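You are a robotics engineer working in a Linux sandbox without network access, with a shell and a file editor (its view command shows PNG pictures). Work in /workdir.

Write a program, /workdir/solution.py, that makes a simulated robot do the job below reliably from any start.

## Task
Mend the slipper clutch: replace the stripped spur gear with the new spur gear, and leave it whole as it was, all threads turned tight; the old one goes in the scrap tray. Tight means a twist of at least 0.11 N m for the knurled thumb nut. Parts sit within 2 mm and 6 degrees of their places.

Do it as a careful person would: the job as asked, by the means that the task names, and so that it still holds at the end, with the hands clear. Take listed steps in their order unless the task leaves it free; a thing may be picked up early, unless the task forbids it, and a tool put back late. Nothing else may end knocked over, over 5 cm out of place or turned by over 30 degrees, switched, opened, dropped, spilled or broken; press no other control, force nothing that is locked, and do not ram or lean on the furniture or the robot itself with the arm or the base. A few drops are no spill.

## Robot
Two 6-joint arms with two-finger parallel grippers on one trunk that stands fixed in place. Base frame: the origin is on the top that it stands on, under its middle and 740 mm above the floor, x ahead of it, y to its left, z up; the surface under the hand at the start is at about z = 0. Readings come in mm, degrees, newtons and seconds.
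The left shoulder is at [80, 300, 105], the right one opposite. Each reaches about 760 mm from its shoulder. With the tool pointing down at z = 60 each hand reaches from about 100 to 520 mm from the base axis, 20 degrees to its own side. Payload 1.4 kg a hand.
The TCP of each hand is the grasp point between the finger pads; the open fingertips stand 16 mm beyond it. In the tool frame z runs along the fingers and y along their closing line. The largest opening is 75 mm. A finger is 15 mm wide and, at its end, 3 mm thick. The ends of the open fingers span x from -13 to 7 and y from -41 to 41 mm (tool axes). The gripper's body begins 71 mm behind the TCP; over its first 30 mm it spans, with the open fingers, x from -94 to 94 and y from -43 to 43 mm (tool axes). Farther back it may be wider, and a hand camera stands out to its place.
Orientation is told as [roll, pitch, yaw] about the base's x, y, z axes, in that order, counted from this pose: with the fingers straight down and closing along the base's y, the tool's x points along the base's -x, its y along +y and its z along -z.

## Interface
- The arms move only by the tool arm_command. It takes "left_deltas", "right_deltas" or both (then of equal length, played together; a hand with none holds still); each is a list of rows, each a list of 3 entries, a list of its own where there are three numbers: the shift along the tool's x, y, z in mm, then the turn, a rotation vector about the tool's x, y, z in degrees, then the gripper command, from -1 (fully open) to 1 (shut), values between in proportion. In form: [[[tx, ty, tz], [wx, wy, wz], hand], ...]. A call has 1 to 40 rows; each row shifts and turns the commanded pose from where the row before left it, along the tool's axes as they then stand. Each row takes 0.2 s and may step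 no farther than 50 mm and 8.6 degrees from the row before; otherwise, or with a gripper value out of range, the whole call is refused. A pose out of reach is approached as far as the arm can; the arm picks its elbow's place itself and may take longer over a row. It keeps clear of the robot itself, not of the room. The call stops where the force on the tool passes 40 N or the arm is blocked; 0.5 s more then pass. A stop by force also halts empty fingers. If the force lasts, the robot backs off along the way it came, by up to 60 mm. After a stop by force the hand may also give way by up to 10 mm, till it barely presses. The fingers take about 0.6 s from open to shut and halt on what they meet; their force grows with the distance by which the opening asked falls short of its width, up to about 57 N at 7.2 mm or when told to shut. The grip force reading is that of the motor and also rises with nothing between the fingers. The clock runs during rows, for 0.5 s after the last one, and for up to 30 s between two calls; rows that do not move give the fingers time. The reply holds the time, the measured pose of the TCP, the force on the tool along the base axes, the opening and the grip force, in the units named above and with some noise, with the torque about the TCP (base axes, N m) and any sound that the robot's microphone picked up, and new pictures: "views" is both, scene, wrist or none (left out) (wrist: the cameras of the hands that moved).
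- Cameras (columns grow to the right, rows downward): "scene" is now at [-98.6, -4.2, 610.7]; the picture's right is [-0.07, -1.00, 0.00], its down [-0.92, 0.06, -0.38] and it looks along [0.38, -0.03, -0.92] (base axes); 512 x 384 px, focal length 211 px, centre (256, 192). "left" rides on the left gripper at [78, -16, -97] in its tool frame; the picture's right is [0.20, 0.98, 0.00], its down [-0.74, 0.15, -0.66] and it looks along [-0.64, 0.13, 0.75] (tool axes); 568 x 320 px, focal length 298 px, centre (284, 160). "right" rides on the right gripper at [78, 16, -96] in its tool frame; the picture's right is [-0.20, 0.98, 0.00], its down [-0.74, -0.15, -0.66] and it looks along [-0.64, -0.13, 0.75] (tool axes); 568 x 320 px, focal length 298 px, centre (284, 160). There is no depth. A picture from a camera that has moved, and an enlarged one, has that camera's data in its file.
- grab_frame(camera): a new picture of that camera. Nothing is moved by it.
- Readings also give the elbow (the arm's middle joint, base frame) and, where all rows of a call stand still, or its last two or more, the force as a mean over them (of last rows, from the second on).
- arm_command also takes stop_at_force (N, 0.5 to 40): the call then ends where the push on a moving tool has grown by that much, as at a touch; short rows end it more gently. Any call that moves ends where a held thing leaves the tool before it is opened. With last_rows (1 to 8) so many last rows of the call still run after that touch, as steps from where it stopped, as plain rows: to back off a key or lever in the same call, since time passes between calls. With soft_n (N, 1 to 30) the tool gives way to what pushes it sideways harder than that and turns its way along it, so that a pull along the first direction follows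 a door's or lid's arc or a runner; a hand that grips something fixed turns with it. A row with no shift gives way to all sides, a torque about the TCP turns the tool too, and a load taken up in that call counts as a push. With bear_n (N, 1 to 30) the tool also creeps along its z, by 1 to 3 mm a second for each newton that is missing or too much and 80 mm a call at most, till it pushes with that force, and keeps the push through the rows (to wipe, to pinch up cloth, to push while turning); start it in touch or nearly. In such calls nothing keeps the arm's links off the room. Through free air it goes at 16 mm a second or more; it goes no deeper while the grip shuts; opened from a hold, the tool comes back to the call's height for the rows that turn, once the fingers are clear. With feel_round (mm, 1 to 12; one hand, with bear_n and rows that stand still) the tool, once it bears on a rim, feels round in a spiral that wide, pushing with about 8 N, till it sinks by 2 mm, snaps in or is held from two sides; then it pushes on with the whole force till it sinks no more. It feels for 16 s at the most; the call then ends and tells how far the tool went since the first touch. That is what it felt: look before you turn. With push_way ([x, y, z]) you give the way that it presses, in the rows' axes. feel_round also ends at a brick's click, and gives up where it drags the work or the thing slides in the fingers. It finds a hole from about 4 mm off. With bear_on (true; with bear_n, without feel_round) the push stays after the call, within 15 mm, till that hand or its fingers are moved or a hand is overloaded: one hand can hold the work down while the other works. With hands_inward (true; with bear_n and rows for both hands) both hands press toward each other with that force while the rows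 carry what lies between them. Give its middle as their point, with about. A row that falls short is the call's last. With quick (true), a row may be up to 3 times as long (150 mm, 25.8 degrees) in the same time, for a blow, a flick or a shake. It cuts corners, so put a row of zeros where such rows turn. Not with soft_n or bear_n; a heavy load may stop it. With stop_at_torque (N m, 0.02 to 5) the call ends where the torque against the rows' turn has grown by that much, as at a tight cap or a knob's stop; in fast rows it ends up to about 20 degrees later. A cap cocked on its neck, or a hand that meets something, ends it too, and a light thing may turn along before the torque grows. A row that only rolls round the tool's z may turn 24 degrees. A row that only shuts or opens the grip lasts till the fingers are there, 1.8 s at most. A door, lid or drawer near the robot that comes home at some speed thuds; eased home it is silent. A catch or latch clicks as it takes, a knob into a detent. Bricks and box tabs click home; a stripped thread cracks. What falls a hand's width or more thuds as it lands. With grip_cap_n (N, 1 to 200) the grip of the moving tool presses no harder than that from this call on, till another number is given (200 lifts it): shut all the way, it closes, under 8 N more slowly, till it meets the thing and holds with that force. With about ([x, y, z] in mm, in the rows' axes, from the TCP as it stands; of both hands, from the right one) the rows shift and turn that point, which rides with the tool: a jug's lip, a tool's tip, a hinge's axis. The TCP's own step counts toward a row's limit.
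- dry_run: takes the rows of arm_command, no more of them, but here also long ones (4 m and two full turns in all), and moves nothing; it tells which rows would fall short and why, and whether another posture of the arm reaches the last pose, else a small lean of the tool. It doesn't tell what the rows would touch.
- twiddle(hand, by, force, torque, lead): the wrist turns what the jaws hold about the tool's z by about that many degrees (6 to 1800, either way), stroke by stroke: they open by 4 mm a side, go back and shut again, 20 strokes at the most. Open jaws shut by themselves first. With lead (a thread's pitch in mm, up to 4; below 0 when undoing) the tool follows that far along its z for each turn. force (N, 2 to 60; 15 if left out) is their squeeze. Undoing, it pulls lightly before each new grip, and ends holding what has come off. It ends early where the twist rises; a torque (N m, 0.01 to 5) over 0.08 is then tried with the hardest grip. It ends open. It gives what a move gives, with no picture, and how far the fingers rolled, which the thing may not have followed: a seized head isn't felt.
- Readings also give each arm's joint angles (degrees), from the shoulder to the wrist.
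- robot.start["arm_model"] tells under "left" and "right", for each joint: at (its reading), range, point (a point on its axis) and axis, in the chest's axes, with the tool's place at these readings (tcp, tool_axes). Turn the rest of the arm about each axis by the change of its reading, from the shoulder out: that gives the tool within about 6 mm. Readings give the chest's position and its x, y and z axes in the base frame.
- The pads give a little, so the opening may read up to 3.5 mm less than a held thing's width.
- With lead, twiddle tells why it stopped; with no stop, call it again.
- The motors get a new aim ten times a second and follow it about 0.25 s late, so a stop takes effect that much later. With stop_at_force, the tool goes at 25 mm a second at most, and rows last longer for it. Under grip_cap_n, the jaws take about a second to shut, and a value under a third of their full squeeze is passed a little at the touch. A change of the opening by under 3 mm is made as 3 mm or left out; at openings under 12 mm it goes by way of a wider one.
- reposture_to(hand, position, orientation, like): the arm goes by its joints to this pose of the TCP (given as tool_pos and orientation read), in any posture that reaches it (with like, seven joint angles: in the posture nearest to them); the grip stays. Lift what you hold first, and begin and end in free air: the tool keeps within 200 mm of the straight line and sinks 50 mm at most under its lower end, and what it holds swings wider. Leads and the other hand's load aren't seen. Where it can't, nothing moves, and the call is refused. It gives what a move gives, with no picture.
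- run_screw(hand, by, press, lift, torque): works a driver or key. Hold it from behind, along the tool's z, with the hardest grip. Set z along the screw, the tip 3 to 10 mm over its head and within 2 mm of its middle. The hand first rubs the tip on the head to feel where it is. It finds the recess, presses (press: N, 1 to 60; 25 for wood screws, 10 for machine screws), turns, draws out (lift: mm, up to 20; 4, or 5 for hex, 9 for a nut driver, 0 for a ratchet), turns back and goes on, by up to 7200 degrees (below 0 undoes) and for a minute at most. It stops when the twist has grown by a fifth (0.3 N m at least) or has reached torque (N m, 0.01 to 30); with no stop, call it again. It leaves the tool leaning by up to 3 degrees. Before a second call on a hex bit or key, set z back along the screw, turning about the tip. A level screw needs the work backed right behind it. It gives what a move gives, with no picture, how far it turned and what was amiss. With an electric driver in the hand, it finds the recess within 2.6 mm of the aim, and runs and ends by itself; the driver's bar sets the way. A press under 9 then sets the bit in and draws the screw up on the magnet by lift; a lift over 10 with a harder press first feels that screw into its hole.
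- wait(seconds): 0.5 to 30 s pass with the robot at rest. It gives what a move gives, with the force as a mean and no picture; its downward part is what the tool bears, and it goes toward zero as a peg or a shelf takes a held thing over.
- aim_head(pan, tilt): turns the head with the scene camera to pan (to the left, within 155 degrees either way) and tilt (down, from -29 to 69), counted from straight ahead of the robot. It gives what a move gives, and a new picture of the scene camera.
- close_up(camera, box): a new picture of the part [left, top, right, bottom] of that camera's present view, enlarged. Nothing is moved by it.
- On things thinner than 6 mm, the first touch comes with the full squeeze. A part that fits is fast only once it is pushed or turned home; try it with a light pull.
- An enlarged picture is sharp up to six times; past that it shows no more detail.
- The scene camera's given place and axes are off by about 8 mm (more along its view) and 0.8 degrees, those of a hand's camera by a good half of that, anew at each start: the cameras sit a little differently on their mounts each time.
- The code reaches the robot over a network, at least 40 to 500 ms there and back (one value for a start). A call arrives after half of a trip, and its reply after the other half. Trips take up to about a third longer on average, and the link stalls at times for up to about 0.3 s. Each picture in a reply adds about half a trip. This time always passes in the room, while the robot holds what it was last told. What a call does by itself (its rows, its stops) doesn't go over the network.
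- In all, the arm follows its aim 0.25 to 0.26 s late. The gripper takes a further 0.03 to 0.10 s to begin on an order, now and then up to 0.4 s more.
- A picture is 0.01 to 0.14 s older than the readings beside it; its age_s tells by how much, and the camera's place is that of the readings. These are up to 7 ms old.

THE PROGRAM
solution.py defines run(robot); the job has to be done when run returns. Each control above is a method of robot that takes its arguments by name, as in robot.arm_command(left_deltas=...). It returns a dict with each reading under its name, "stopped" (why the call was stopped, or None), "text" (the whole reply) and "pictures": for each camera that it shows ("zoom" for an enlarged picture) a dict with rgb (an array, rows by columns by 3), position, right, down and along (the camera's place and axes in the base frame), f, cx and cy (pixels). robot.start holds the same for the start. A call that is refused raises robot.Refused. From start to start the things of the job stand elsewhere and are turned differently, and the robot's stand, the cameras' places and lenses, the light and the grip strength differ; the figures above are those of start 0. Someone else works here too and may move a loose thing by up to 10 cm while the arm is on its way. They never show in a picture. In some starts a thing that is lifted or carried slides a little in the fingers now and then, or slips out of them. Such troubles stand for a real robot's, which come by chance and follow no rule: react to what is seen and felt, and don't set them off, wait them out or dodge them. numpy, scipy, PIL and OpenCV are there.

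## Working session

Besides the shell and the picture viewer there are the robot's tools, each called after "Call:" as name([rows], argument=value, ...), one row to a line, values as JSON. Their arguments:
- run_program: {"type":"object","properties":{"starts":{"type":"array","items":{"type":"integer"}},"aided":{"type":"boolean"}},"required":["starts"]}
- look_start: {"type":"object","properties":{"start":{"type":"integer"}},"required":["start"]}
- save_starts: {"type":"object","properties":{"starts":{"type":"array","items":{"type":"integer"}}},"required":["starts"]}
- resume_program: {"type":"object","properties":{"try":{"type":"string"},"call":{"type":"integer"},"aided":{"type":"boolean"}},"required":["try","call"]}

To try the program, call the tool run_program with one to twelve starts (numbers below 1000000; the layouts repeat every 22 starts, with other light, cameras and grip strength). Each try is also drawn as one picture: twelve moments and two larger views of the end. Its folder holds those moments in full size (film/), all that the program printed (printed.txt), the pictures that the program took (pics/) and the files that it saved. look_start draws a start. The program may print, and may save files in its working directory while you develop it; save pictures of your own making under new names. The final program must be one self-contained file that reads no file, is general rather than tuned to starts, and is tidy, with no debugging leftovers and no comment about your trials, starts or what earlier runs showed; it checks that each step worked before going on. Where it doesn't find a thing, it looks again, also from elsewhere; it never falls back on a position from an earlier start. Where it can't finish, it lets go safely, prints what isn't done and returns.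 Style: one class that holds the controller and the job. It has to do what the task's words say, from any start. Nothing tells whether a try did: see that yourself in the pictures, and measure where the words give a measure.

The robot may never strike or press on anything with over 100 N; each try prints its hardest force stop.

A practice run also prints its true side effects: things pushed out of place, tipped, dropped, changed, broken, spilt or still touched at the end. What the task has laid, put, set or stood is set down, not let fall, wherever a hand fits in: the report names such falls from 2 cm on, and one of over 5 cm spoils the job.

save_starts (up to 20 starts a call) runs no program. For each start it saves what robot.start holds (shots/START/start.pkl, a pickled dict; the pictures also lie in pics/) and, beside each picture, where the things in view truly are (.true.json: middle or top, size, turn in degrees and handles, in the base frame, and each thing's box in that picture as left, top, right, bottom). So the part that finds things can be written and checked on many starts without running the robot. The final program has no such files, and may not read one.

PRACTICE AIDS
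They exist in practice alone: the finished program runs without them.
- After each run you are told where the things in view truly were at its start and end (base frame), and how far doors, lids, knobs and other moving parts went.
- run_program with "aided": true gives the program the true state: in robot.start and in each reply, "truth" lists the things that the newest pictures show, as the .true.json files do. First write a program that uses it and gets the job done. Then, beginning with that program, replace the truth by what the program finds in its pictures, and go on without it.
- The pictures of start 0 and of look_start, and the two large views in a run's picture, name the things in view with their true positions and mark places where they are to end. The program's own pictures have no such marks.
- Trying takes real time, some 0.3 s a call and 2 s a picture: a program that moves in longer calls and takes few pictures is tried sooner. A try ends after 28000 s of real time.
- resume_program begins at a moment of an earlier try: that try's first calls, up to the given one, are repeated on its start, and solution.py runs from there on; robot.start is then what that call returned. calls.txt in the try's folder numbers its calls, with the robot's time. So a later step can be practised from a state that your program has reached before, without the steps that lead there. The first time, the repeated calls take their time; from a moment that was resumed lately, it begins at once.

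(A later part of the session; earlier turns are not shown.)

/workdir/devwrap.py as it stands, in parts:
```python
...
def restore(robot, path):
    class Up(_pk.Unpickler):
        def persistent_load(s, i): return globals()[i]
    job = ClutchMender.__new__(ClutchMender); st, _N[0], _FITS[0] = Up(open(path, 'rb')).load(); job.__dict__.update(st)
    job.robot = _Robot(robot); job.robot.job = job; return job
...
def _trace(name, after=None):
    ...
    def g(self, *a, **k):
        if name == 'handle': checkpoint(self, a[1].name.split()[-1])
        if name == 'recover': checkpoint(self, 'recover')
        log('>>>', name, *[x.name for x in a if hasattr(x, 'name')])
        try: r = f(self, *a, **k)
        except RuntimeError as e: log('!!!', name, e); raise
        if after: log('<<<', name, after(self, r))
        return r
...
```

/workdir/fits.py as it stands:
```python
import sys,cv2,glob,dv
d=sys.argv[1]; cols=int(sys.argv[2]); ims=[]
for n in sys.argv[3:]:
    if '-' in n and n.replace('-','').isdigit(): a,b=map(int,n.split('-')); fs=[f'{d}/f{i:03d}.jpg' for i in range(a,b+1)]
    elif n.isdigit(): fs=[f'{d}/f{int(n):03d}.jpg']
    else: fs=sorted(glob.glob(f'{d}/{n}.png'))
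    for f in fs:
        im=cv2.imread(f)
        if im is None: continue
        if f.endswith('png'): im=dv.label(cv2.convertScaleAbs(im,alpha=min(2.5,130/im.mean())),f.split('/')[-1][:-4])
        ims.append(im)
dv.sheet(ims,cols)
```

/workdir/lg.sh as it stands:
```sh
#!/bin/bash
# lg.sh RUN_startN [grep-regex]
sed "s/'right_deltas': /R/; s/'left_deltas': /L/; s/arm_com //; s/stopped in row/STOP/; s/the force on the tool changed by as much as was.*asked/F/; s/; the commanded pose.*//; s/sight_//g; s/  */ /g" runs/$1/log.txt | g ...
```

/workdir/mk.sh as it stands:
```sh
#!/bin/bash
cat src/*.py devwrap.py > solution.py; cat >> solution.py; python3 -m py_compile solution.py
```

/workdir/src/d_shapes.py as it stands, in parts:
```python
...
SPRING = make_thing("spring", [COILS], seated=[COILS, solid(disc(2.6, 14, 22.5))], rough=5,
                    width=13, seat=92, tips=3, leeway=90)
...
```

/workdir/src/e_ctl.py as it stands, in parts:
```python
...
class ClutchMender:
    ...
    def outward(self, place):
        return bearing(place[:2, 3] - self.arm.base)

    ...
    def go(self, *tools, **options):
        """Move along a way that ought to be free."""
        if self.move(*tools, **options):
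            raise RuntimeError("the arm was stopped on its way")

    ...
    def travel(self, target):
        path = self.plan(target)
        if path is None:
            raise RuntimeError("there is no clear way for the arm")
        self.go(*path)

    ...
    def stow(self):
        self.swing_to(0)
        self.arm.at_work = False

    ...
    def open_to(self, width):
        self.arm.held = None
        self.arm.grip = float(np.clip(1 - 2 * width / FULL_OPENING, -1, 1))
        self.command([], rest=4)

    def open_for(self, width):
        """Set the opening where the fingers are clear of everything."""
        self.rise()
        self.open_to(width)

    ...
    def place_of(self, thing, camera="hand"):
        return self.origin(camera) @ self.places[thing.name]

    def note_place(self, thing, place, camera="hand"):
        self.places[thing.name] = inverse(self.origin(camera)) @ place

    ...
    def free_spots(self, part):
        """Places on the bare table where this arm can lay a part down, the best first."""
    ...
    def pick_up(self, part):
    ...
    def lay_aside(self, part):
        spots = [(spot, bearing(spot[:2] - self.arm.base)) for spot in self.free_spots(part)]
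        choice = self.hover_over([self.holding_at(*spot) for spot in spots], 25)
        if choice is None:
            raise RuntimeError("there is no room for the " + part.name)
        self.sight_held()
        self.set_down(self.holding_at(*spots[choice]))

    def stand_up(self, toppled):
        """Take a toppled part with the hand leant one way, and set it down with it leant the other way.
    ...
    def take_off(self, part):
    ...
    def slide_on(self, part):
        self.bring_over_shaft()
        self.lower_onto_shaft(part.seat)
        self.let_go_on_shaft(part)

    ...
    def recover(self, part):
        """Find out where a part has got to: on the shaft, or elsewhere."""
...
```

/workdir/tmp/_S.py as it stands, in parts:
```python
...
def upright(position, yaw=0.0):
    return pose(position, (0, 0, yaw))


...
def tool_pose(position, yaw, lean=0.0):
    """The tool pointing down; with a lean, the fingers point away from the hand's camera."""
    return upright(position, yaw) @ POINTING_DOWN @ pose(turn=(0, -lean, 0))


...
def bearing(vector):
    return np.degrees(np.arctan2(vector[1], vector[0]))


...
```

```bash
cd /workdir && W=190 ./lg.sh 030_start45 | grep -vE "lies_toppled<|seek<|dry_run" | awk -F'[][ ]' '$2>=181 && $2<=300' | cut -c1-190 | head -120
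```

```text
[188 316s] <<< seek None
[190 324s] {R20} [168.9, -131.8, 150.9] [3.1, 1.1, -8.9] F [1.0, 0.7, 1.2] T [0.01, -0.01, -0.01] w 75.0 0.1 
[190 324s] >>> seek thumb nut
[204 324s] <<< seek [ 172.2 -238.49 2.57 0. 0. 44.78]
[204 324s] >>> lies_toppled thumb nut
[205 328s] {R4} [168.9, -131.7, 150.9] [3.1, 1.1, -8.9] F [0.7, 0.6, 0.0] T [-0.04, -0.02, 0.02] w 75.0 0.0 
[207 330s] {R6} [140.6, -211.7, 151.7] [6.7, -0.7, -25.7] F [0.8, 0.5, 1.5] T [0.0, -0.03, 0.01] w 75.0 0.2 
[210 334s] {R13} [195.4, -221.4, 150.4] [2.7, -1.6, 29.2] F [-1.4, -1.0, -1.8] T [-0.04, -0.04, -0.01] w 75.0 0.2 
[213 338s] {R13} [171.8, -268.7, 148.7] [-3.7, -4.4, 84.5] F [0.2, 0.9, -1.9] T [0.03, -0.01, -0.01] w 75.0 0.0 
[214 338s] <<< lies_toppled True
[214 338s] >>> stand_up thumb nut
[214 338s] >>> map_table
[215 340s] aim_hea {'pan': 0, 'tilt': 62} [171.9, -268.7, 148.7] [-3.8, -4.4, 84.5] F [0.6, 0.2, -0.9] T [0.0, -0.03, 0.02] w 75.0 0.0 
[215 340s] <<< map_table True
[216 343s] {R4} [172.0, -269.0, 148.8] [-3.8, -4.5, 84.6] F [0.9, 0.2, 0.1] T [-0.03, 0.0, 0.0] w 38.0 0.0 
[222 348s] {R18} [177.3, -230.9, 73.0] [-1.9, -2.7, 135.4] F [0.3, 0.0, -0.2] T [-0.04, 0.0, 0.01] w 38.0 0.1 
[223 348s] f066 home_in share 0.92 moved [ 0.96 0.23 -0.36 -0. 0.05 0.01] at [ 175.5 -239.2 3.5 44.9]
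[224 350s] {R6, 'stop_at_force': 5} [176.4, -229.7, 43.6] [-1.7, -2.6, 135.5] F [1.5, -0.3, 0.6] T [-0.04, 0.0, 0.02] w 38.0 0.0 
[225 352s] {R5, 'stop_at_force': 5} [176.5, -229.8, 22.7] [-1.7, -2.7, 135.4] F [-1.2, 1.3, 1.1] T [-0.01, -0.01, -0.03] w 38.0 0.1 
[226 352s] {R1} [176.8, -229.7, 22.5] [-1.7, -2.7, 135.4] F [-1.0, 1.0, 0.4] T [0.0, 0.02, 0.0] w 38.0 0.2 
[227 353s] {R1} [175.1, -230.1, 21.4] [-1.6, -2.6, 135.9] F [0.8, 0.2, -0.1] T [0.02, 0.06, -0.03] w 38.0 0.1 
[228 354s] {R1} [175.1, -229.3, 21.8] [-1.6, -2.7, 136.0] F [1.1, -0.1, -0.4] T [-0.02, -0.01, -0.01] w 38.0 0.1 
[229 354s] f067 grasp share 0.80 moved [-0.03 -0.01 0.07 -0.01 -0.01 -0.34] at [ 175.7 -239. 3.7 44.6]
[230 355s] {R2, 'stop_at_force': 5} [175.7, -230.0, 18.5] [-1.6, -2.7, 135.5] F [-0.1, 0.2, 0.5] T [-0.01, 0.0, 0.0] w 38.0 0.0 
[231 358s] TRUTH knurled thumb nut ([181.0, -239.0, 10.0], -45.0, 90) -> ([183.0, -238.0, 10.0], -45.0, 90)
[231 358s] {R6, 'grip_cap_n': 40} [175.4, -229.4, 17.5] [-1.3, -2.5, 135.5] F [-0.8, -0.3, 0.6] T [0.02, -0.02, -0.05] w 9.8 40.1 
[232 359s] {R3} [175.5, -229.9, 30.0] [-1.4, -2.5, 135.4] F [-0.6, -0.3, -0.6] T [-0.02, 0.01, 0.0] w 9.8 39.9 
[233 359s] f068 held<grasp share 0.89 moved [ 0.1 -1.33 -0.49 0.85 0.4 0.17] at [ 1.9 0. 17.5 90.1]
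[233 359s] f069 held<grasp share 0.96 moved [-0.27 -1.56 -0.2 1.11 -0.31 -0.44] at [ 2. 0.3 17.2 90.7]
[235 367s] {R24} [135.9, 2.4, 42.9] [-3.8, -33.6, 173.8] F [0.3, 0.3, 0.2] T [-0.01, 0.01, 0.02] w 9.8 39.6 
[236 368s] {R1} [135.1, 2.3, 29.9] [-3.7, -33.6, 173.8] F [1.1, 0.7, 1.1] T [0.0, 0.02, 0.03] w 9.8 39.4 
[237 369s] {R6, 'stop_at_force': 5} [135.2, 0.9, 19.2] [-3.6, -33.8, 173.6] F [0.1, -0.9, 1.0] T [-0.03, -0.02, 0.0] w 9.8 39.7 STOP 6 (right hand): F
[238 370s] {R1} [134.0, 1.0, 19.5] [-3.7, -33.8, 173.7] F [1.5, 2.2, 1.0] T [-0.02, 0.01, -0.04] w 9.8 39.7 
[239 372s] TRUTH knurled thumb nut ([183.0, -238.0, 10.0], -45.0, 90) -> ([134.0, -6.0, 10.0], -8.0, 90)
[239 372s] {R4} [134.0, 0.3, 19.5] [-3.6, -33.8, 173.6] F [0.2, 0.3, -0.2] T [-0.02, 0.0, 0.01] w 24.8 0.0 
[240 373s] {R3} [132.5, -0.2, 53.4] [-3.6, -33.8, 173.7] F [-0.9, -0.9, -0.9] T [0.04, -0.02, 0.0] w 24.8 0.2 
[240 373s] >>> lies_toppled thumb nut
[241 375s] {R5} [132.5, 0.8, 145.7] [-5.4, -33.3, 174.6] F [0.3, 0.0, -1.2] T [0.02, -0.03, -0.03] w 24.8 0.1 
[242 377s] {R4} [132.0, 0.7, 146.8] [-5.9, -33.2, 175.0] F [0.9, 0.9, 0.1] T [0.01, -0.01, -0.01] w 74.8 0.0 
[244 384s] {R30} [88.9, -14.2, 150.9] [2.6, 1.1, 22.9] F [-0.3, 0.0, -1.3] T [0.01, 0.01, -0.02] w 74.8 0.1 
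[247 387s] {R12} [116.9, -38.0, 149.8] [2.4, -1.5, 77.4] F [1.0, -0.5, -1.3] T [0.01, 0.0, -0.02] w 74.8 0.0 
[250 390s] {R12} [152.9, -27.9, 148.5] [0.1, -3.0, 132.5] F [-0.8, -2.8, -2.4] T [-0.03, -0.04, -0.01] w 74.8 0.1 
[251 390s] <<< lies_toppled True
[251 390s] >>> stand_up thumb nut
[251 390s] >>> map_table
[252 392s] aim_hea {'pan': 0, 'tilt': 62} [153.1, -27.6, 148.5] [0.1, -3.0, 132.5] F [-0.4, -1.3, -0.4] T [-0.04, -0.01, -0.03] w 74.8 0.1 
[252 392s] <<< map_table True
[253 395s] {R4} [152.3, -28.3, 148.3] [0.1, -2.9, 132.4] F [-0.6, 0.2, -1.2] T [-0.03, 0.01, 0.02] w 37.8 0.1 
[255 399s] {R13} [126.1, 2.2, 73.9] [2.4, -2.0, 83.2] F [0.4, 1.0, 1.6] T [-0.04, -0.04, 0.04] w 37.8 0.1 
[256 399s] f091 home_in share 1.00 moved [-0.47 1. -1.06 0.01 0.1 -1.2 ] at [127.6 -6. 1.8 81.1]
[257 401s] {R7, 'stop_at_force': 5} [124.8, 2.7, 42.7] [2.4, -1.5, 82.0] F [0.6, 1.7, 0.5] T [-0.02, 0.04, 0.02] w 37.8 0.0 
[258 402s] {R5, 'stop_at_force': 5} [124.6, 1.9, 23.0] [2.4, -1.5, 81.9] F [0.5, 0.2, 0.6] T [-0.04, 0.04, -0.02] w 37.8 0.0 
[259 403s] {R1} [125.1, 1.2, 21.1] [2.5, -1.8, 81.8] F [0.4, 1.7, 1.5] T [-0.03, 0.0, 0.0] w 37.8 0.0 
[260 404s] {R1} [125.9, 0.8, 20.6] [2.5, -1.7, 81.7] F [0.4, 1.8, -0.1] T [0.01, 0.01, -0.02] w 37.8 0.1 
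[261 405s] {R1} [125.7, 0.6, 21.4] [2.1, -1.7, 81.7] F [0.7, 0.7, -1.3] T [0.0, 0.01, 0.04] w 37.8 0.1 
[262 405s] f092 grasp share 0.97 moved [-0.41 0.32 -0.86 -0.06 0.09 0.43] at [127.2 -6. 1. 81.5]
[263 406s] {R2, 'stop_at_force': 5} [125.4, 0.7, 16.6] [2.1, -1.8, 81.8] F [1.0, 0.1, 1.2] T [0.0, 0.01, 0.02] w 37.8 0.1 
[264 408s] {R6, 'grip_cap_n': 40} [125.5, 0.5, 16.4] [2.1, -1.9, 81.9] F [0.1, 2.2, 0.4] T [0.02, 0.0, 0.0] w 18.9 34.2 
[265 410s] {R3} [125.8, -0.1, 27.1] [2.1, -1.8, 81.8] F [0.7, 0.6, -1.1] T [0.02, 0.0, -0.01] w 18.9 34.3 
[266 410s] f093 held<grasp share 0.98 moved [-0.44 -0.13 -0.71 0.15 0.38 -0.61] at [ 0.4 0.1 18.1 0.4]
[266 410s] f094 held<grasp share 1.00 moved [ 0.22 -0.22 -1.53 -0.05 1.32 -0.98] at [-0.1 -0. 18.9 0.8]
[268 419s] {R35} [138.3, 2.8, 43.2] [-3.7, -33.5, 173.6] F [-0.4, -0.5, 1.5] T [0.0, 0.0, 0.0] w 18.9 34.3 
[269 420s] {R1} [138.6, 2.4, 30.2] [-3.6, -33.6, 173.4] F [0.5, 0.2, 1.0] T [-0.04, 0.01, 0.0] w 18.9 34.5 
[270 422s] {R6, 'stop_at_force': 5} [138.3, 1.7, 19.5] [-3.6, -33.7, 173.5] F [-1.6, -1.1, -0.9] T [0.02, 0.02, -0.01] w 18.9 35.0 STOP 6 (right hand): F
[271 423s] {R1} [138.6, 2.1, 20.0] [-3.7, -33.7, 173.5] F [0.0, -0.6, -0.5] T [0.01, 0.03, 0.0] w 18.9 34.2 
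[272 424s] TRUTH knurled thumb nut ([134.0, -6.0, 10.0], -8.0, 90) -> ([150.0, -6.0, 5.0], 116.0, 0)
[272 424s] {R4} [138.6, 2.2, 20.0] [-3.7, -33.7, 173.6] F [-0.4, 0.7, 0.0] T [-0.01, 0.02, -0.01] w 33.9 0.0 
[273 425s] {R3} [139.1, 2.1, 54.1] [-3.6, -33.7, 173.5] F [0.9, 1.7, -1.2] T [0.04, -0.01, -0.01] w 33.9 0.0 
[273 425s] >>> lies_toppled thumb nut
[274 427s] {R5} [139.4, 1.6, 148.6] [-8.0, -32.6, 175.9] F [-0.6, 0.8, -1.0] T [0.03, -0.02, 0.01] w 33.9 0.0 
[275 429s] {R4} [139.0, 1.1, 149.0] [-8.3, -32.5, 176.1] F [-1.0, -0.3, -0.7] T [-0.02, -0.01, 0.01] w 75.0 0.1 
[277 436s] {R30} [91.5, -13.4, 151.5] [2.8, 0.8, 22.3] F [-0.5, -3.3, -1.6] T [0.0, 0.0, -0.02] w 75.0 0.0 
[280 439s] {R12} [118.8, -37.2, 149.9] [2.1, -1.8, 77.0] F [-0.2, -1.3, -0.5] T [0.0, -0.02, 0.0] w 75.0 0.0 
[283 442s] {R12} [154.8, -28.6, 148.3] [-0.2, -2.8, 132.2] F [0.1, -1.4, -1.0] T [-0.01, -0.01, -0.02] w 75.0 0.0 
[284 442s] <<< lies_toppled False
[284 442s] >>> pick_up thumb nut
[285 446s] {R4} [154.6, -28.3, 148.4] [-0.2, -2.9, 132.3] F [-0.6, -0.2, -0.3] T [0.0, -0.02, -0.03] w 38.0 0.1 
[287 450s] {R16} [142.7, 2.2, 60.9] [2.1, -2.1, 75.0] F [-0.5, 0.6, 1.5] T [-0.01, -0.01, 0.04] w 38.0 0.0 
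[288 450s] f116 home_in share 0.88 moved [-0.44 0.62 -0.88 -0. 0. -0. ] at [143.9 -5.2 -0.8 171.3]
[289 452s] {R6, 'stop_at_force': 5} [143.4, 1.5, 31.1] [2.1, -2.0, 74.9] F [-0.4, -0.4, 1.5] T [-0.03, 0.0, 0.0] w 38.0 0.1 
[290 453s] {R2, 'stop_at_force': 5} [143.1, 1.5, 21.3] [2.1, -2.0, 74.9] F [-0.2, 0.6, 1.2] T [0.02, -0.04, -0.01] w 38.0 0.1 
[291 453s] {R1} [143.1, 1.4, 20.3] [2.3, -1.5, 74.8] F [-1.4, -0.2, -0.2] T [0.01, -0.01, -0.02] w 38.0 0.1 
[292 454s] {R1} [143.3, 1.4, 20.0] [2.3, -1.9, 74.8] F [0.1, 3.3, -0.5] T [-0.01, 0.04, 0.0] w 38.0 0.0 
[293 455s] {R1} [142.6, 1.7, 19.9] [2.3, -1.9, 74.9] F [0.2, 1.4, 0.9] T [-0.01, 0.03, 0.01] w 38.0 0.0 
[294 455s] f117 grasp share 0.86 moved [ 0.4 -0. 0.55 -0.01 0.06 0. ] at [143.5 -5.2 -0.2 171.3]
[295 456s] {R2, 'stop_at_force': 5} [142.2, 1.9, 16.1] [2.3, -1.9, 74.8] F [-0.3, 0.8, 0.8] T [-0.04, 0.01, 0.0] w 38.0 0.0 
[296 459s] {R6, 'grip_cap_n': 40} [142.0, 2.1, 14.8] [2.5, -1.7, 74.7] F [-0.1, 0.0, -0.1] T [-0.05, -0.02, -0.01] w 18.8 35.1 
[297 460s] {R3} [141.9, 2.6, 26.8] [2.5, -1.6, 74.7] F [0.2, -0.2, -2.2] T [0.03, 0.04, 0.02] w 18.8 34.8 
[298 460s] f118 held<grasp share 0.98 moved [ 0.4 1. -0.17 -0.21 0.12 -0. ] at [ 1.1 -0.1 17.2 -97.3]
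[298 460s] f119 held<grasp share 0.98 moved [ 0.53 1.45 0.46 0.6 -0.01 0. ] at [ 1.6 -0. 16.5 -97.3]
[298 460s] >>> screw_on thumb nut
[300 467s] {R26} [307.9, -122.9, 137.3] [-1.5, -2.3, 134.4] F [0.0, 0.6, 0.8] T [0.0, 0.01, -0.01] w 18.8 35.3 
```

```bash
cd /workdir && sed -i "s/if name == 'recover': checkpoint(self, 'recover')/if name in ('recover', 'stand_up'): checkpoint(self, name)/" devwrap.py && cat > tmp/r1.py <<'E'
def run(robot):
    job = restore(robot, '/workdir/runs/028_start45/ck_153_recover.pkl')
    for a in job.arms: a.at_start = not a.at_work; a.held_width = 0
    job.retries = 2
    job.take_off(SPRING)
    spot = job.free_spots(SPRING)[0]; out = bearing(spot[:2] - job.arm.base)
    job.travel(tool_pose(spot + (0, 0, 80), out + 80, 0))
    job.go(tool_pose(spot + (0, 0, 80), out + 80, 30), tool_pose(spot + (0, 0, 55), out + 80, 58))
    job.note_place(SPRING, upright(spot)); job.open_to(40)
    job.go(tool_pose(spot + (0, 0, 80), out + 80, 30), tool_pose(spot + (0, 0, 100), out + 80, 0))
    job.recover(SPRING)
    job.pick_up(SPRING); job.slide_on(SPRING)
    job.stow()
    print('calls', _N[0])
E
./mk.sh < tmp/r1.py
```

```text
(no output)
```

Call:
resume_program(try="runs/028_start45", call=153, aided=true)

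```text
start 45: the program crashed; ended at 330 s after 15 calls; force stops 1, the hardest at 43 N; side effects: sl plate is still touched; sl spring is still touched; picture: runs/031_start45/film.png
truly, at the start (base frame, mm): new spur gear middle [60.0, -106.0, 24.0], turned -39.0 degrees; gear cover middle [320.0, -136.0, 92.0], turned -45.0 degrees; scrap tray top [467.0, -311.0, 4.0], turned -45.0 degrees; scrap tray middle [467.0, -311.0, 13.0], turned -45.0 degrees; leaflet middle [509.0, 35.0, 133.0], turned -48.0 degrees; peg block middle [101.0, -139.0, 13.0], turned -39.0 degrees
truly, at the end (base frame, mm): new spur gear middle [60.0, -106.0, 24.0], turned -39.0 degrees; slipper plate middle [315.0, -131.0, 86.0], turned -45.0 degrees; slipper spring middle [183.0, -31.0, 67.0], turned 64.0 degrees; knurled thumb nut middle [181.0, -239.0, 10.0], turned -45.0 degrees; gear cover middle [264.0, -275.0, 29.0], turned 6.0 degrees; stripped spur gear middle [315.0, -131.0, 76.0], turned -45.0 degrees; scrap tray top [467.0, -311.0, 4.0], turned -45.0 degrees; peg block middle [101.0, -139.0, 13.0], turned -39.0 degrees; leaflet middle [509.0, 35.0, 133.0], turned -48.0 degrees; scrap tray middle [467.0, -311.0, 13.0], turned -45.0 degrees
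Traceback (most recent call last):
  File "solution.py", line 1600, in run
    job.go(tool_pose(spot + (0, 0, 80), out + 80, 30), tool_pose(spot + (0, 0, 55), out + 80, 58))
    ~~~~~~^^^^^^^^^^^^^^^^^^^^^^^^^^^^^^^^^^^^^^^^^^^^^^^^^^^^^^^^^^^^^^^^^^^^^^^^^^^^^^^^^^^^^^^^
  File "solution.py", line 640, in go
    raise RuntimeError("the arm was stopped on its way")
RuntimeError: the arm was stopped on its way
```

```bash
cd /workdir && cat > tmp/r1.py <<'E'
def run(robot):
    job = restore(robot, '/workdir/runs/028_start45/ck_153_recover.pkl')
    for a in job.arms: a.at_start = not a.at_work; a.held_width = 0
    job.retries = 2
    job.take_off(SPRING); job.lay_aside(SPRING)
    p = job.place_of(SPRING); job.note_place(SPRING, upright(p[:3, 3], job.outward(p) + 70))
    job.open_for(30); job.stand_up(SPRING)
    job.recover(SPRING)
    job.pick_up(SPRING); job.slide_on(SPRING)
    job.stow()
    print('calls', _N[0])
E
./mk.sh < tmp/r1.py
```

```text
(no output)
```

Call:
resume_program(try="runs/028_start45", call=153, aided=true)

```text
start 45: the program crashed; ended at 326 s after 16 calls; force stops 0; side effects: none; picture: runs/032_start45/film.png
truly, at the start (base frame, mm): new spur gear middle [60.0, -106.0, 24.0], turned -39.0 degrees; gear cover middle [320.0, -136.0, 92.0], turned -45.0 degrees; scrap tray top [467.0, -311.0, 4.0], turned -45.0 degrees; scrap tray middle [467.0, -311.0, 13.0], turned -45.0 degrees; leaflet middle [509.0, 35.0, 133.0], turned -48.0 degrees; peg block middle [101.0, -139.0, 13.0], turned -39.0 degrees
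truly, at the end (base frame, mm): new spur gear middle [60.0, -106.0, 24.0], turned -39.0 degrees; slipper plate middle [315.0, -131.0, 86.0], turned -45.0 degrees; slipper spring middle [182.0, -50.0, 6.0], turned -26.0 degrees; knurled thumb nut middle [181.0, -239.0, 10.0], turned -45.0 degrees; gear cover middle [264.0, -275.0, 29.0], turned 6.0 degrees; stripped spur gear middle [315.0, -131.0, 76.0], turned -45.0 degrees; peg block middle [101.0, -139.0, 13.0], turned -39.0 degrees; leaflet middle [509.0, 35.0, 133.0], turned -48.0 degrees
Traceback (most recent call last):
  File "solution.py", line 1597, in run
    job.take_off(SPRING); job.lay_aside(SPRING)
                          ~~~~~~~~~~~~~^^^^^^^^
  File "solution.py", line 1580, in g
    try: r = f(self, *a, **k)
             ~^^^^^^^^^^^^^^^
  File "solution.py", line 1186, in lay_aside
    choice = self.hover_over([self.holding_at(*spot) for spot in spots], 25)
  File "solution.py", line 729, in hover_over
    self.go(*path)
    ~~~~~~~^^^^^^^
  File "solution.py", line 639, in go
    if self.move(*tools, **options):
       ~~~~~~~~~^^^^^^^^^^^^^^^^^^^
  File "solution.py", line 635, in move
    return self.command([self.reading_for(tool) for tool in tools], **options)
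           ~~~~~~~~~~~~^^^^^^^^^^^^^^^^^^^^^^^^^^^^^^^^^^^^^^^^^^^^^^^^^^^^^^^
  File "solution.py", line 628, in command
    self.check_grip()
    ~~~~~~~~~~~~~~~^^
  File "solution.py", line 786, in check_grip
    raise RuntimeError("the %s slipped out of the fingers" % part.name)
RuntimeError: the spring slipped out of the fingers
```

```bash
cd /workdir && cat > tmp/r1.py <<'E'
def run(robot):
    job = restore(robot, '/workdir/runs/028_start45/ck_153_recover.pkl')
    for a in job.arms: a.at_start = not a.at_work; a.held_width = 0
    job.retries = 2
    job.take_off(SPRING)
    try:
        job.lay_aside(SPRING)
        p = job.place_of(SPRING); job.note_place(SPRING, upright(p[:3, 3], job.outward(p) + 70))
        job.open_for(30); job.stand_up(SPRING)
    except RuntimeError as e: print(e)
    job.recover(SPRING)
    job.pick_up(SPRING); job.slide_on(SPRING)
    job.stow()
    print('calls', _N[0])
E
./mk.sh < tmp/r1.py
```

```text
(no output)
```

Call:
resume_program(try="runs/028_start45", call=153, aided=true)

```text
start 45: the program crashed; ended at 458 s after 129 calls; force stops 0; side effects: none; picture: runs/033_start45/film.png
truly, at the start (base frame, mm): new spur gear middle [60.0, -106.0, 24.0], turned -39.0 degrees; gear cover middle [320.0, -136.0, 92.0], turned -45.0 degrees; scrap tray top [467.0, -311.0, 4.0], turned -45.0 degrees; scrap tray middle [467.0, -311.0, 13.0], turned -45.0 degrees; leaflet middle [509.0, 35.0, 133.0], turned -48.0 degrees; peg block middle [101.0, -139.0, 13.0], turned -39.0 degrees
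truly, at the end (base frame, mm): new spur gear middle [60.0, -106.0, 24.0], turned -39.0 degrees; slipper plate middle [315.0, -131.0, 86.0], turned -45.0 degrees; slipper spring middle [146.0, -3.0, 7.0], turned 89.0 degrees; knurled thumb nut middle [181.0, -239.0, 10.0], turned -45.0 degrees; gear cover middle [264.0, -275.0, 29.0], turned 6.0 degrees; stripped spur gear middle [315.0, -131.0, 76.0], turned -45.0 degrees; peg block middle [101.0, -139.0, 13.0], turned -39.0 degrees; leaflet middle [509.0, 35.0, 133.0], turned -48.0 degrees
the spring slipped out of the fingers
Traceback (most recent call last):
  File "solution.py", line 1604, in run
    job.pick_up(SPRING); job.slide_on(SPRING)
                         ~~~~~~~~~~~~^^^^^^^^
  File "solution.py", line 1580, in g
    try: r = f(self, *a, **k)
             ~^^^^^^^^^^^^^^^
  File "solution.py", line 1309, in slide_on
    self.bring_over_shaft()
    ~~~~~~~~~~~~~~~~~~~~~^^
  File "solution.py", line 1279, in bring_over_shaft
    self.travel_over_shaft(self.held_on_shaft(SHAFT_TOP + 8, turn))
    ~~~~~~~~~~~~~~~~~~~~~~^^^^^^^^^^^^^^^^^^^^^^^^^^^^^^^^^^^^^^^^^
  File "solution.py", line 1250, in travel_over_shaft
    self.travel(tool)
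    ~~~~~~~~~~~^^^^^^
  File "solution.py", line 718, in travel
    self.go(*path)
    ~~~~~~~^^^^^^^
  File "solution.py", line 639, in go
    if self.move(*tools, **options):
       ~~~~~~~~~^^^^^^^^^^^^^^^^^^^
  File "solution.py", line 635, in move
    return self.command([self.reading_for(tool) for tool in tools], **options)
           ~~~~~~~~~~~~^^^^^^^^^^^^^^^^^^^^^^^^^^^^^^^^^^^^^^^^^^^^^^^^^^^^^^^
  File "solution.py", line 628, in command
    self.check_grip()
    ~~~~~~~~~~~~~~~^^
  File "solution.py", line 786, in check_grip
    raise RuntimeError("the %s slipped out of the fingers" % part.name)
RuntimeError: the spring slipped out of the fingers
```

```bash
cd /workdir && W=170 ./lg.sh 033_start45 | grep -vE "dry_run|map_table" | awk -F'[][ ]' '$2>=168' | cut -c1-170 | grep -vE "seek<.*share 0.[0-4]|toppled<.*share 0.[0-4]" | head -150
```

```text
[168 327s] {R4} [181.2, -27.7, 147.9] [2.7, -1.6, 65.8] F [0.2, 1.3, -0.2] T [-0.02, -0.01, -0.01] w 75.0 0.1 
[168 327s] >>> seek_again spring
[170 328s] {R4} [151.5, -92.0, 149.7] [2.5, -2.1, 65.9] F [0.5, 0.6, 0.0] T [-0.04, -0.02, -0.01] w 75.0 0.0 
[170 328s] >>> seek spring
[173 328s] f031 seek<seek_again share 0.59 moved [-1.65 -0.19 5.84 0. 0.08 5.26] at [ 146.8 -109.3 5.8 65.3]
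[195 328s] <<< seek [ 146.85 -109.26 5.84 0. 0. 65.26]
[195 328s] >>> lies_toppled spring
[196 335s] {R4} [151.4, -92.0, 149.6] [2.5, -2.1, 65.9] F [0.9, 1.5, 0.5] T [-0.02, 0.0, -0.03] w 75.0 0.1 
[198 339s] {R13} [107.2, -109.3, 151.0] [3.0, 0.8, 11.4] F [0.1, 1.3, -0.9] T [-0.02, -0.01, -0.01] w 75.0 0.1 
[201 342s] {R12} [128.9, -137.8, 148.9] [2.5, -1.8, 66.0] F [-0.4, -1.4, -2.2] T [0.02, 0.01, -0.01] w 75.0 0.1 
[204 346s] {R12} [164.4, -135.4, 148.6] [0.0, -3.0, 121.1] F [-2.1, -1.6, -1.2] T [0.02, 0.03, -0.01] w 75.0 0.0 
[205 346s] f036 lies_toppled<recover share 0.53 moved [-1.29 -0.09 0.83 0.02 0.04 0. ] at [ 146.4 -110.5 6.7 65.3]
[205 346s] f039 lies_toppled<recover share 0.72 moved [-1.11 0.18 -0.41 -0. -0.01 0.01] at [ 146.2 -110.2 5.4 65.3]
[205 346s] f040 lies_toppled<recover share 0.75 moved [ 1.87 -3.04 -0.43 0. 0.08 0.63] at [ 149.8 -109.8 5. 65.9]
[205 346s] f041 lies_toppled<recover share 0.53 moved [ 0.91 1.9 -0.03 -0.02 -0.01 -28.01] at [ 144.9 -108.5 5.8 67.3]
[205 346s] f042 lies_toppled<recover share 0.72 moved [-1.01 -1.91 -0.39 -0. -0. -1.92] at [ 146.2 -110.2 5.4 65.3]
[205 346s] f043 lies_toppled<recover share 0.72 moved [ 1.92 -2.97 -0.5 0.01 0.06 0.35] at [ 149.7 -109.7 4.9 65.7]
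[205 346s] f051 lies_toppled<recover share 0.54 moved [ 0.41 -0.5 -0.02 0.01 0.01 -26.51] at [ 146.4 -108.8 5.8 158.8]
[205 346s] f054 lies_toppled<recover share 0.63 moved [ 0.96 0.46 -0.47 -0.01 -0. 26.7 ] at [ 146.3 -110.2 5.4 -118. ]
[205 346s] f055 lies_toppled<recover share 0.75 moved [-2.01 2.8 -0.42 -0. -0.08 3.67] at [ 149.7 -109.7 5. -114.4]
[205 346s] <<< lies_toppled True
[205 346s] CHECKPOINT stand_up
[205 346s] >>> stand_up spring
[206 348s] aim_hea {'pan': 0, 'tilt': 62} [164.5, -135.3, 148.7] [0.0, -3.0, 121.0] F [-0.8, -0.5, -1.5] T [0.0, 0.02, 0.04] w 75.0 0.1 
[207 352s] {R4} [165.2, -135.1, 149.0] [0.0, -3.0, 121.1] F [0.9, -0.3, -0.1] T [-0.03, 0.01, 0.01] w 30.7 0.1 
[209 357s] {R18} [152.1, -96.0, 63.3] [3.4, 30.0, 66.5] F [-1.8, -3.3, 0.2] T [0.04, 0.02, 0.0] w 30.7 0.1 
[210 357s] f056 home_in share 0.48 moved [-2.24 2.17 -0.02 -0.01 0.02 -4.68] at [ 146.8 -110.8 4.9 61. ]
[210 357s] f057 home_in share 0.48 moved [-2.24 2.17 -0.01 -0. 0.02 -4.72] at [ 146.8 -110.8 4.9 61. ]
[210 357s] >>> seek_again spring
[212 359s] {R8} [123.5, -156.5, 148.4] [2.2, -1.6, 65.5] F [-0.1, 1.5, 0.9] T [0.0, -0.05, -0.02] w 30.7 0.1 
[212 359s] >>> seek spring
[214 359s] f058 seek<seek_again share 0.78 moved [ 1.1 -0.62 -1.78 -0. -0. -6.82] at [ 147.8 -109.3 3.1 65.2]
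[238 359s] <<< seek [ 147.76 -109.33 3.14 0. 0. 65.18]
[240 394s] {R8} [151.5, -96.2, 63.0] [3.6, 29.9, 66.0] F [0.2, -1.6, 0.6] T [-0.01, 0.02, -0.06] w 30.7 0.0 
[241 394s] f060 home_in share 0.55 moved [ 0.43 0.36 -0.57 0. 0.01 3.14] at [ 147.6 -108.8 2.6 68.3]
[241 394s] f061 home_in share 0.55 moved [ 0.43 0.35 -0.58 0. 0.01 3.16] at [ 147.6 -108.8 2.6 68.3]
[242 396s] {R6, 'stop_at_force': 5} [148.7, -96.3, 33.3] [3.2, 30.1, 68.8] F [0.4, -0.1, 1.3] T [0.01, 0.04, -0.01] w 30.7 0.1 
[243 397s] {R3, 'stop_at_force': 5} [148.8, -95.4, 20.6] [3.2, 30.1, 68.8] F [0.4, -0.7, 0.4] T [0.0, 0.05, -0.02] w 30.7 0.0 
[244 397s] f062 grasp share 0.55 moved [ 0.09 0.38 -0.45 -0.04 0.02 -0.99] at [ 147.8 -108.8 2.2 67.2]
[244 397s] f063 grasp share 0.56 moved [ 0.07 0.44 -0.13 -0. 0. -0.99] at [ 147.7 -108.8 2.5 67.2]
[245 398s] {R2, 'stop_at_force': 5} [148.9, -95.7, 15.1] [3.2, 30.1, 68.4] F [-0.5, -0.1, 1.6] T [-0.02, 0.0, -0.04] w 30.7 0.0 
[246 401s] {R6, 'grip_cap_n': 40} [149.1, -96.1, 15.0] [3.1, 30.2, 68.1] F [-0.4, 0.1, 0.5] T [-0.04, 0.0, 0.02] w 11.4 37.1 
[247 402s] {R3} [149.6, -95.0, 24.7] [3.1, 30.2, 68.0] F [-1.0, -0.5, -0.6] T [0.04, -0.03, 0.01] w 11.4 36.1 
[248 402s] f064 held<grasp share 0.81 moved [-1.03 -0.28 -0.02 0.12 -0.26 2.01] at [-2. 0.4 20.2 -1.8]
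[248 402s] f065 held<grasp share 0.67 moved [-3.06 -0.8 -1.7 0.62 6.21 -2.1 ] at [-0.5 -0.1 23. 1.5]
[250 412s] {R33} [139.6, 3.3, 46.9] [-3.8, -33.8, 173.6] F [0.8, 0.5, 1.3] T [-0.04, 0.02, 0.03] w 11.3 37.4 
[251 413s] {R1} [138.2, 3.4, 34.5] [-3.7, -33.8, 173.6] F [0.3, -0.1, 0.9] T [-0.01, 0.01, 0.05] w 11.3 37.1 
[252 415s] {R6, 'stop_at_force': 5} [137.4, 1.8, 24.9] [-3.6, -33.8, 173.5] F [-0.1, -0.4, 0.2] T [0.0, 0.0, -0.02] w 11.3 36.7 STOP 5 (right hand): F
[253 416s] {R4, 'stop_at_force': 9} [136.8, 1.6, 25.0] [-3.6, -34.0, 173.5] F [-0.4, -1.3, 0.8] T [0.01, 0.02, 0.01] w 11.3 36.7 STOP 3 (right hand): F
[254 417s] {R1} [137.0, 1.4, 25.2] [-3.6, -34.1, 173.4] F [-0.6, -0.2, -0.6] T [0.0, -0.02, -0.02] w 11.3 36.8 
[255 418s] TRUTH slipper spring ([155.0, -108.0, 6.0], -25.0, 90) -> ([146.0, -6.0, 7.0], 95.0, 0)
[255 418s] {R4} [137.1, 1.4, 25.2] [-3.6, -34.1, 173.4] F [0.9, 0.2, 0.1] T [0.0, 0.03, -0.01] w 26.3 0.2 
[256 420s] {R3} [137.7, 1.1, 51.3] [-3.4, -34.1, 173.3] F [0.4, 0.2, -0.9] T [0.03, -0.05, 0.0] w 26.3 0.1 
[256 420s] >>> lies_toppled spring
[257 421s] {R5} [137.7, 1.0, 146.7] [-8.0, -33.0, 175.8] F [0.4, 1.1, 1.0] T [-0.05, -0.04, 0.01] w 26.3 0.2 
[258 423s] {R4} [137.1, 0.9, 148.2] [-8.0, -33.2, 175.8] F [-0.3, -1.2, -1.7] T [0.0, -0.01, -0.02] w 75.0 0.0 
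[260 430s] {R30} [86.9, -14.3, 150.5] [2.9, 1.1, 23.2] F [-1.6, -1.7, -1.5] T [0.01, -0.01, 0.03] w 75.0 0.0 
[263 433s] {R12} [115.2, -38.2, 148.9] [2.5, -1.8, 77.8] F [-0.8, -2.8, -1.0] T [0.03, -0.04, 0.0] w 75.0 0.2 
[266 437s] {R12} [150.3, -27.8, 147.9] [-0.4, -3.2, 133.2] F [-1.8, 0.0, -0.7] T [0.01, 0.02, -0.03] w 75.0 0.2 
[267 437s] f066 lies_toppled<recover share 0.89 moved [-10.13 0.02 0.23 -0.07 -0.05 0. ] at [136. -6.9 8.3 172.5]
[267 437s] f067 lies_toppled<recover share 0.89 moved [-2. 1.11 -0.43 -0.01 -0.05 -0. ] at [137.8 -8.3 7.8 172.5]
[267 437s] f068 lies_toppled<recover share 0.82 moved [-4.39 -1.86 -0.36 0.12 -0.13 -0. ] at [142.4 -7.1 7.5 172.5]
[267 437s] f069 lies_toppled<recover share 0.62 moved [-10.15 -0.03 -0.01 -0. 0. 16.47] at [ 136. -6.9 8. -171.1]
[267 437s] f072 lies_toppled<recover share 0.72 moved [-8.88 5.3 -0.21 -0. -0. -7.85] at [ 136.2 -7.1 7.8 -165.4]
[267 437s] f078 lies_toppled<recover share 0.55 moved [ 0.44 9.87 0.6 -0.01 -0.04 13.27] at [135.6 -7.3 8.6 -84.3]
[267 437s] f080 lies_toppled<recover share 0.56 moved [ 0.97 6.71 -0.15 -0. -0.02 16.08] at [142.4 -7.6 8.5 -68.2]
[267 437s] f083 lies_toppled<recover share 0.54 moved [ 7.78 14.55 -0.42 -0. -0.03 3.43] at [142.3 -7.2 7.6 -64.1]
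[267 437s] f086 lies_toppled<recover share 0.59 moved [ 14.14 8.93 -0.39 -0. 0.02 -18.28] at [142.6 -7.1 7.6 -55.8]
[267 437s] <<< lies_toppled False
[267 437s] >>> pick_up spring
[268 441s] {R4} [150.7, -27.7, 147.4] [-0.1, -2.9, 133.2] F [0.0, 0.0, 0.9] T [0.0, 0.02, -0.02] w 30.0 0.0 
[270 445s] {R14} [140.2, -1.2, 70.3] [2.4, -2.0, 74.9] F [0.8, 1.3, 1.3] T [-0.01, 0.01, -0.01] w 30.0 0.1 
[271 445s] f087 home_in share 0.73 moved [ 2.46 0.74 -2.79 0. -0.01 0.04] at [139.8 -7.5 4.7 172.5]
[271 445s] f088 home_in share 0.73 moved [ 2.47 0.76 -2.76 -0. -0. 0.02] at [139.8 -7.5 4.7 172.5]
[272 447s] {R7, 'stop_at_force': 5} [138.2, -1.2, 38.6] [2.4, -1.9, 75.4] F [0.9, 0.0, 0.4] T [-0.02, -0.01, 0.01] w 30.0 0.1 
[273 448s] {R3, 'stop_at_force': 5} [138.2, -1.8, 26.6] [2.4, -1.9, 75.4] F [0.2, 0.1, 0.8] T [-0.04, 0.02, 0.0] w 30.0 0.1 
[274 449s] {R1} [138.2, -2.0, 26.6] [2.4, -1.9, 75.4] F [0.6, -0.7, 1.3] T [0.0, 0.01, 0.04] w 30.0 0.0 
[275 450s] {R1} [138.0, -0.4, 26.6] [2.4, -1.9, 75.5] F [0.4, -2.4, -1.1] T [0.03, -0.06, -0.01] w 30.0 0.1 
[276 450s] f089 grasp share 0.68 moved [ 0.63 -2.71 -5.75 0. 0.16 -0.15] at [139.9 -4.8 -1.1 172.3]
[276 450s] f090 grasp share 0.67 moved [ 1.47 -0.14 -2.1 -0.01 -0.03 0.06] at [138.7 -7.2 2.6 172.5]
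[277 452s] {R4, 'stop_at_force': 5} [138.1, 2.7, 15.7] [2.4, -1.8, 75.6] F [0.0, -1.0, 0.5] T [-0.02, -0.01, 0.04] w 30.0 0.1 
[278 454s] {R6, 'grip_cap_n': 40} [138.6, 3.5, 15.5] [2.4, -1.7, 75.5] F [1.1, 0.0, 0.3] T [0.0, 0.03, 0.01] w 11.3 37.6 
[279 456s] {R3} [137.4, 3.3, 26.0] [2.4, -1.7, 75.6] F [0.7, 0.4, -1.0] T [0.0, 0.02, 0.0] w 11.3 37.6 
[280 456s] f091 held<grasp share 0.69 moved [-0.45 0.79 -0.39 -0.56 0.03 -0. ] at [ 2.4 -0. 18.7 -97.6]
[280 456s] f092 held<grasp share 0.78 moved [-0.19 2.49 2.54 -6.36 -3.48 -0.27] at [ 3.5 0.5 15.7 -97.1]
[280 456s] >>> slide_on spring
[282 458s] {R21} [138.5, 5.9, 132.2] [2.4, -1.5, 75.5] F [0.3, 1.3, 0.5] T [0.0, -0.01, -0.01] w 0.0 14.8 STOP 5 (right hand): the held thing left the tool
[282 458s] !!! slide_on the spring slipped out of the fingers
```

```bash
cd /workdir && python3 fits.py runs/033_start45 4 31 35-40 56 60 62 64 66-68 87 89 91 92; python3 -c "
import cv2; im=cv2.imread('/workdir/tmp/a.png'); cv2.imwrite('/workdir/tmp/a.png',cv2.resize(im,None,fx=.8,fy=.8,interpolation=cv2.INTER_AREA))"
```

```text
(no output)
```

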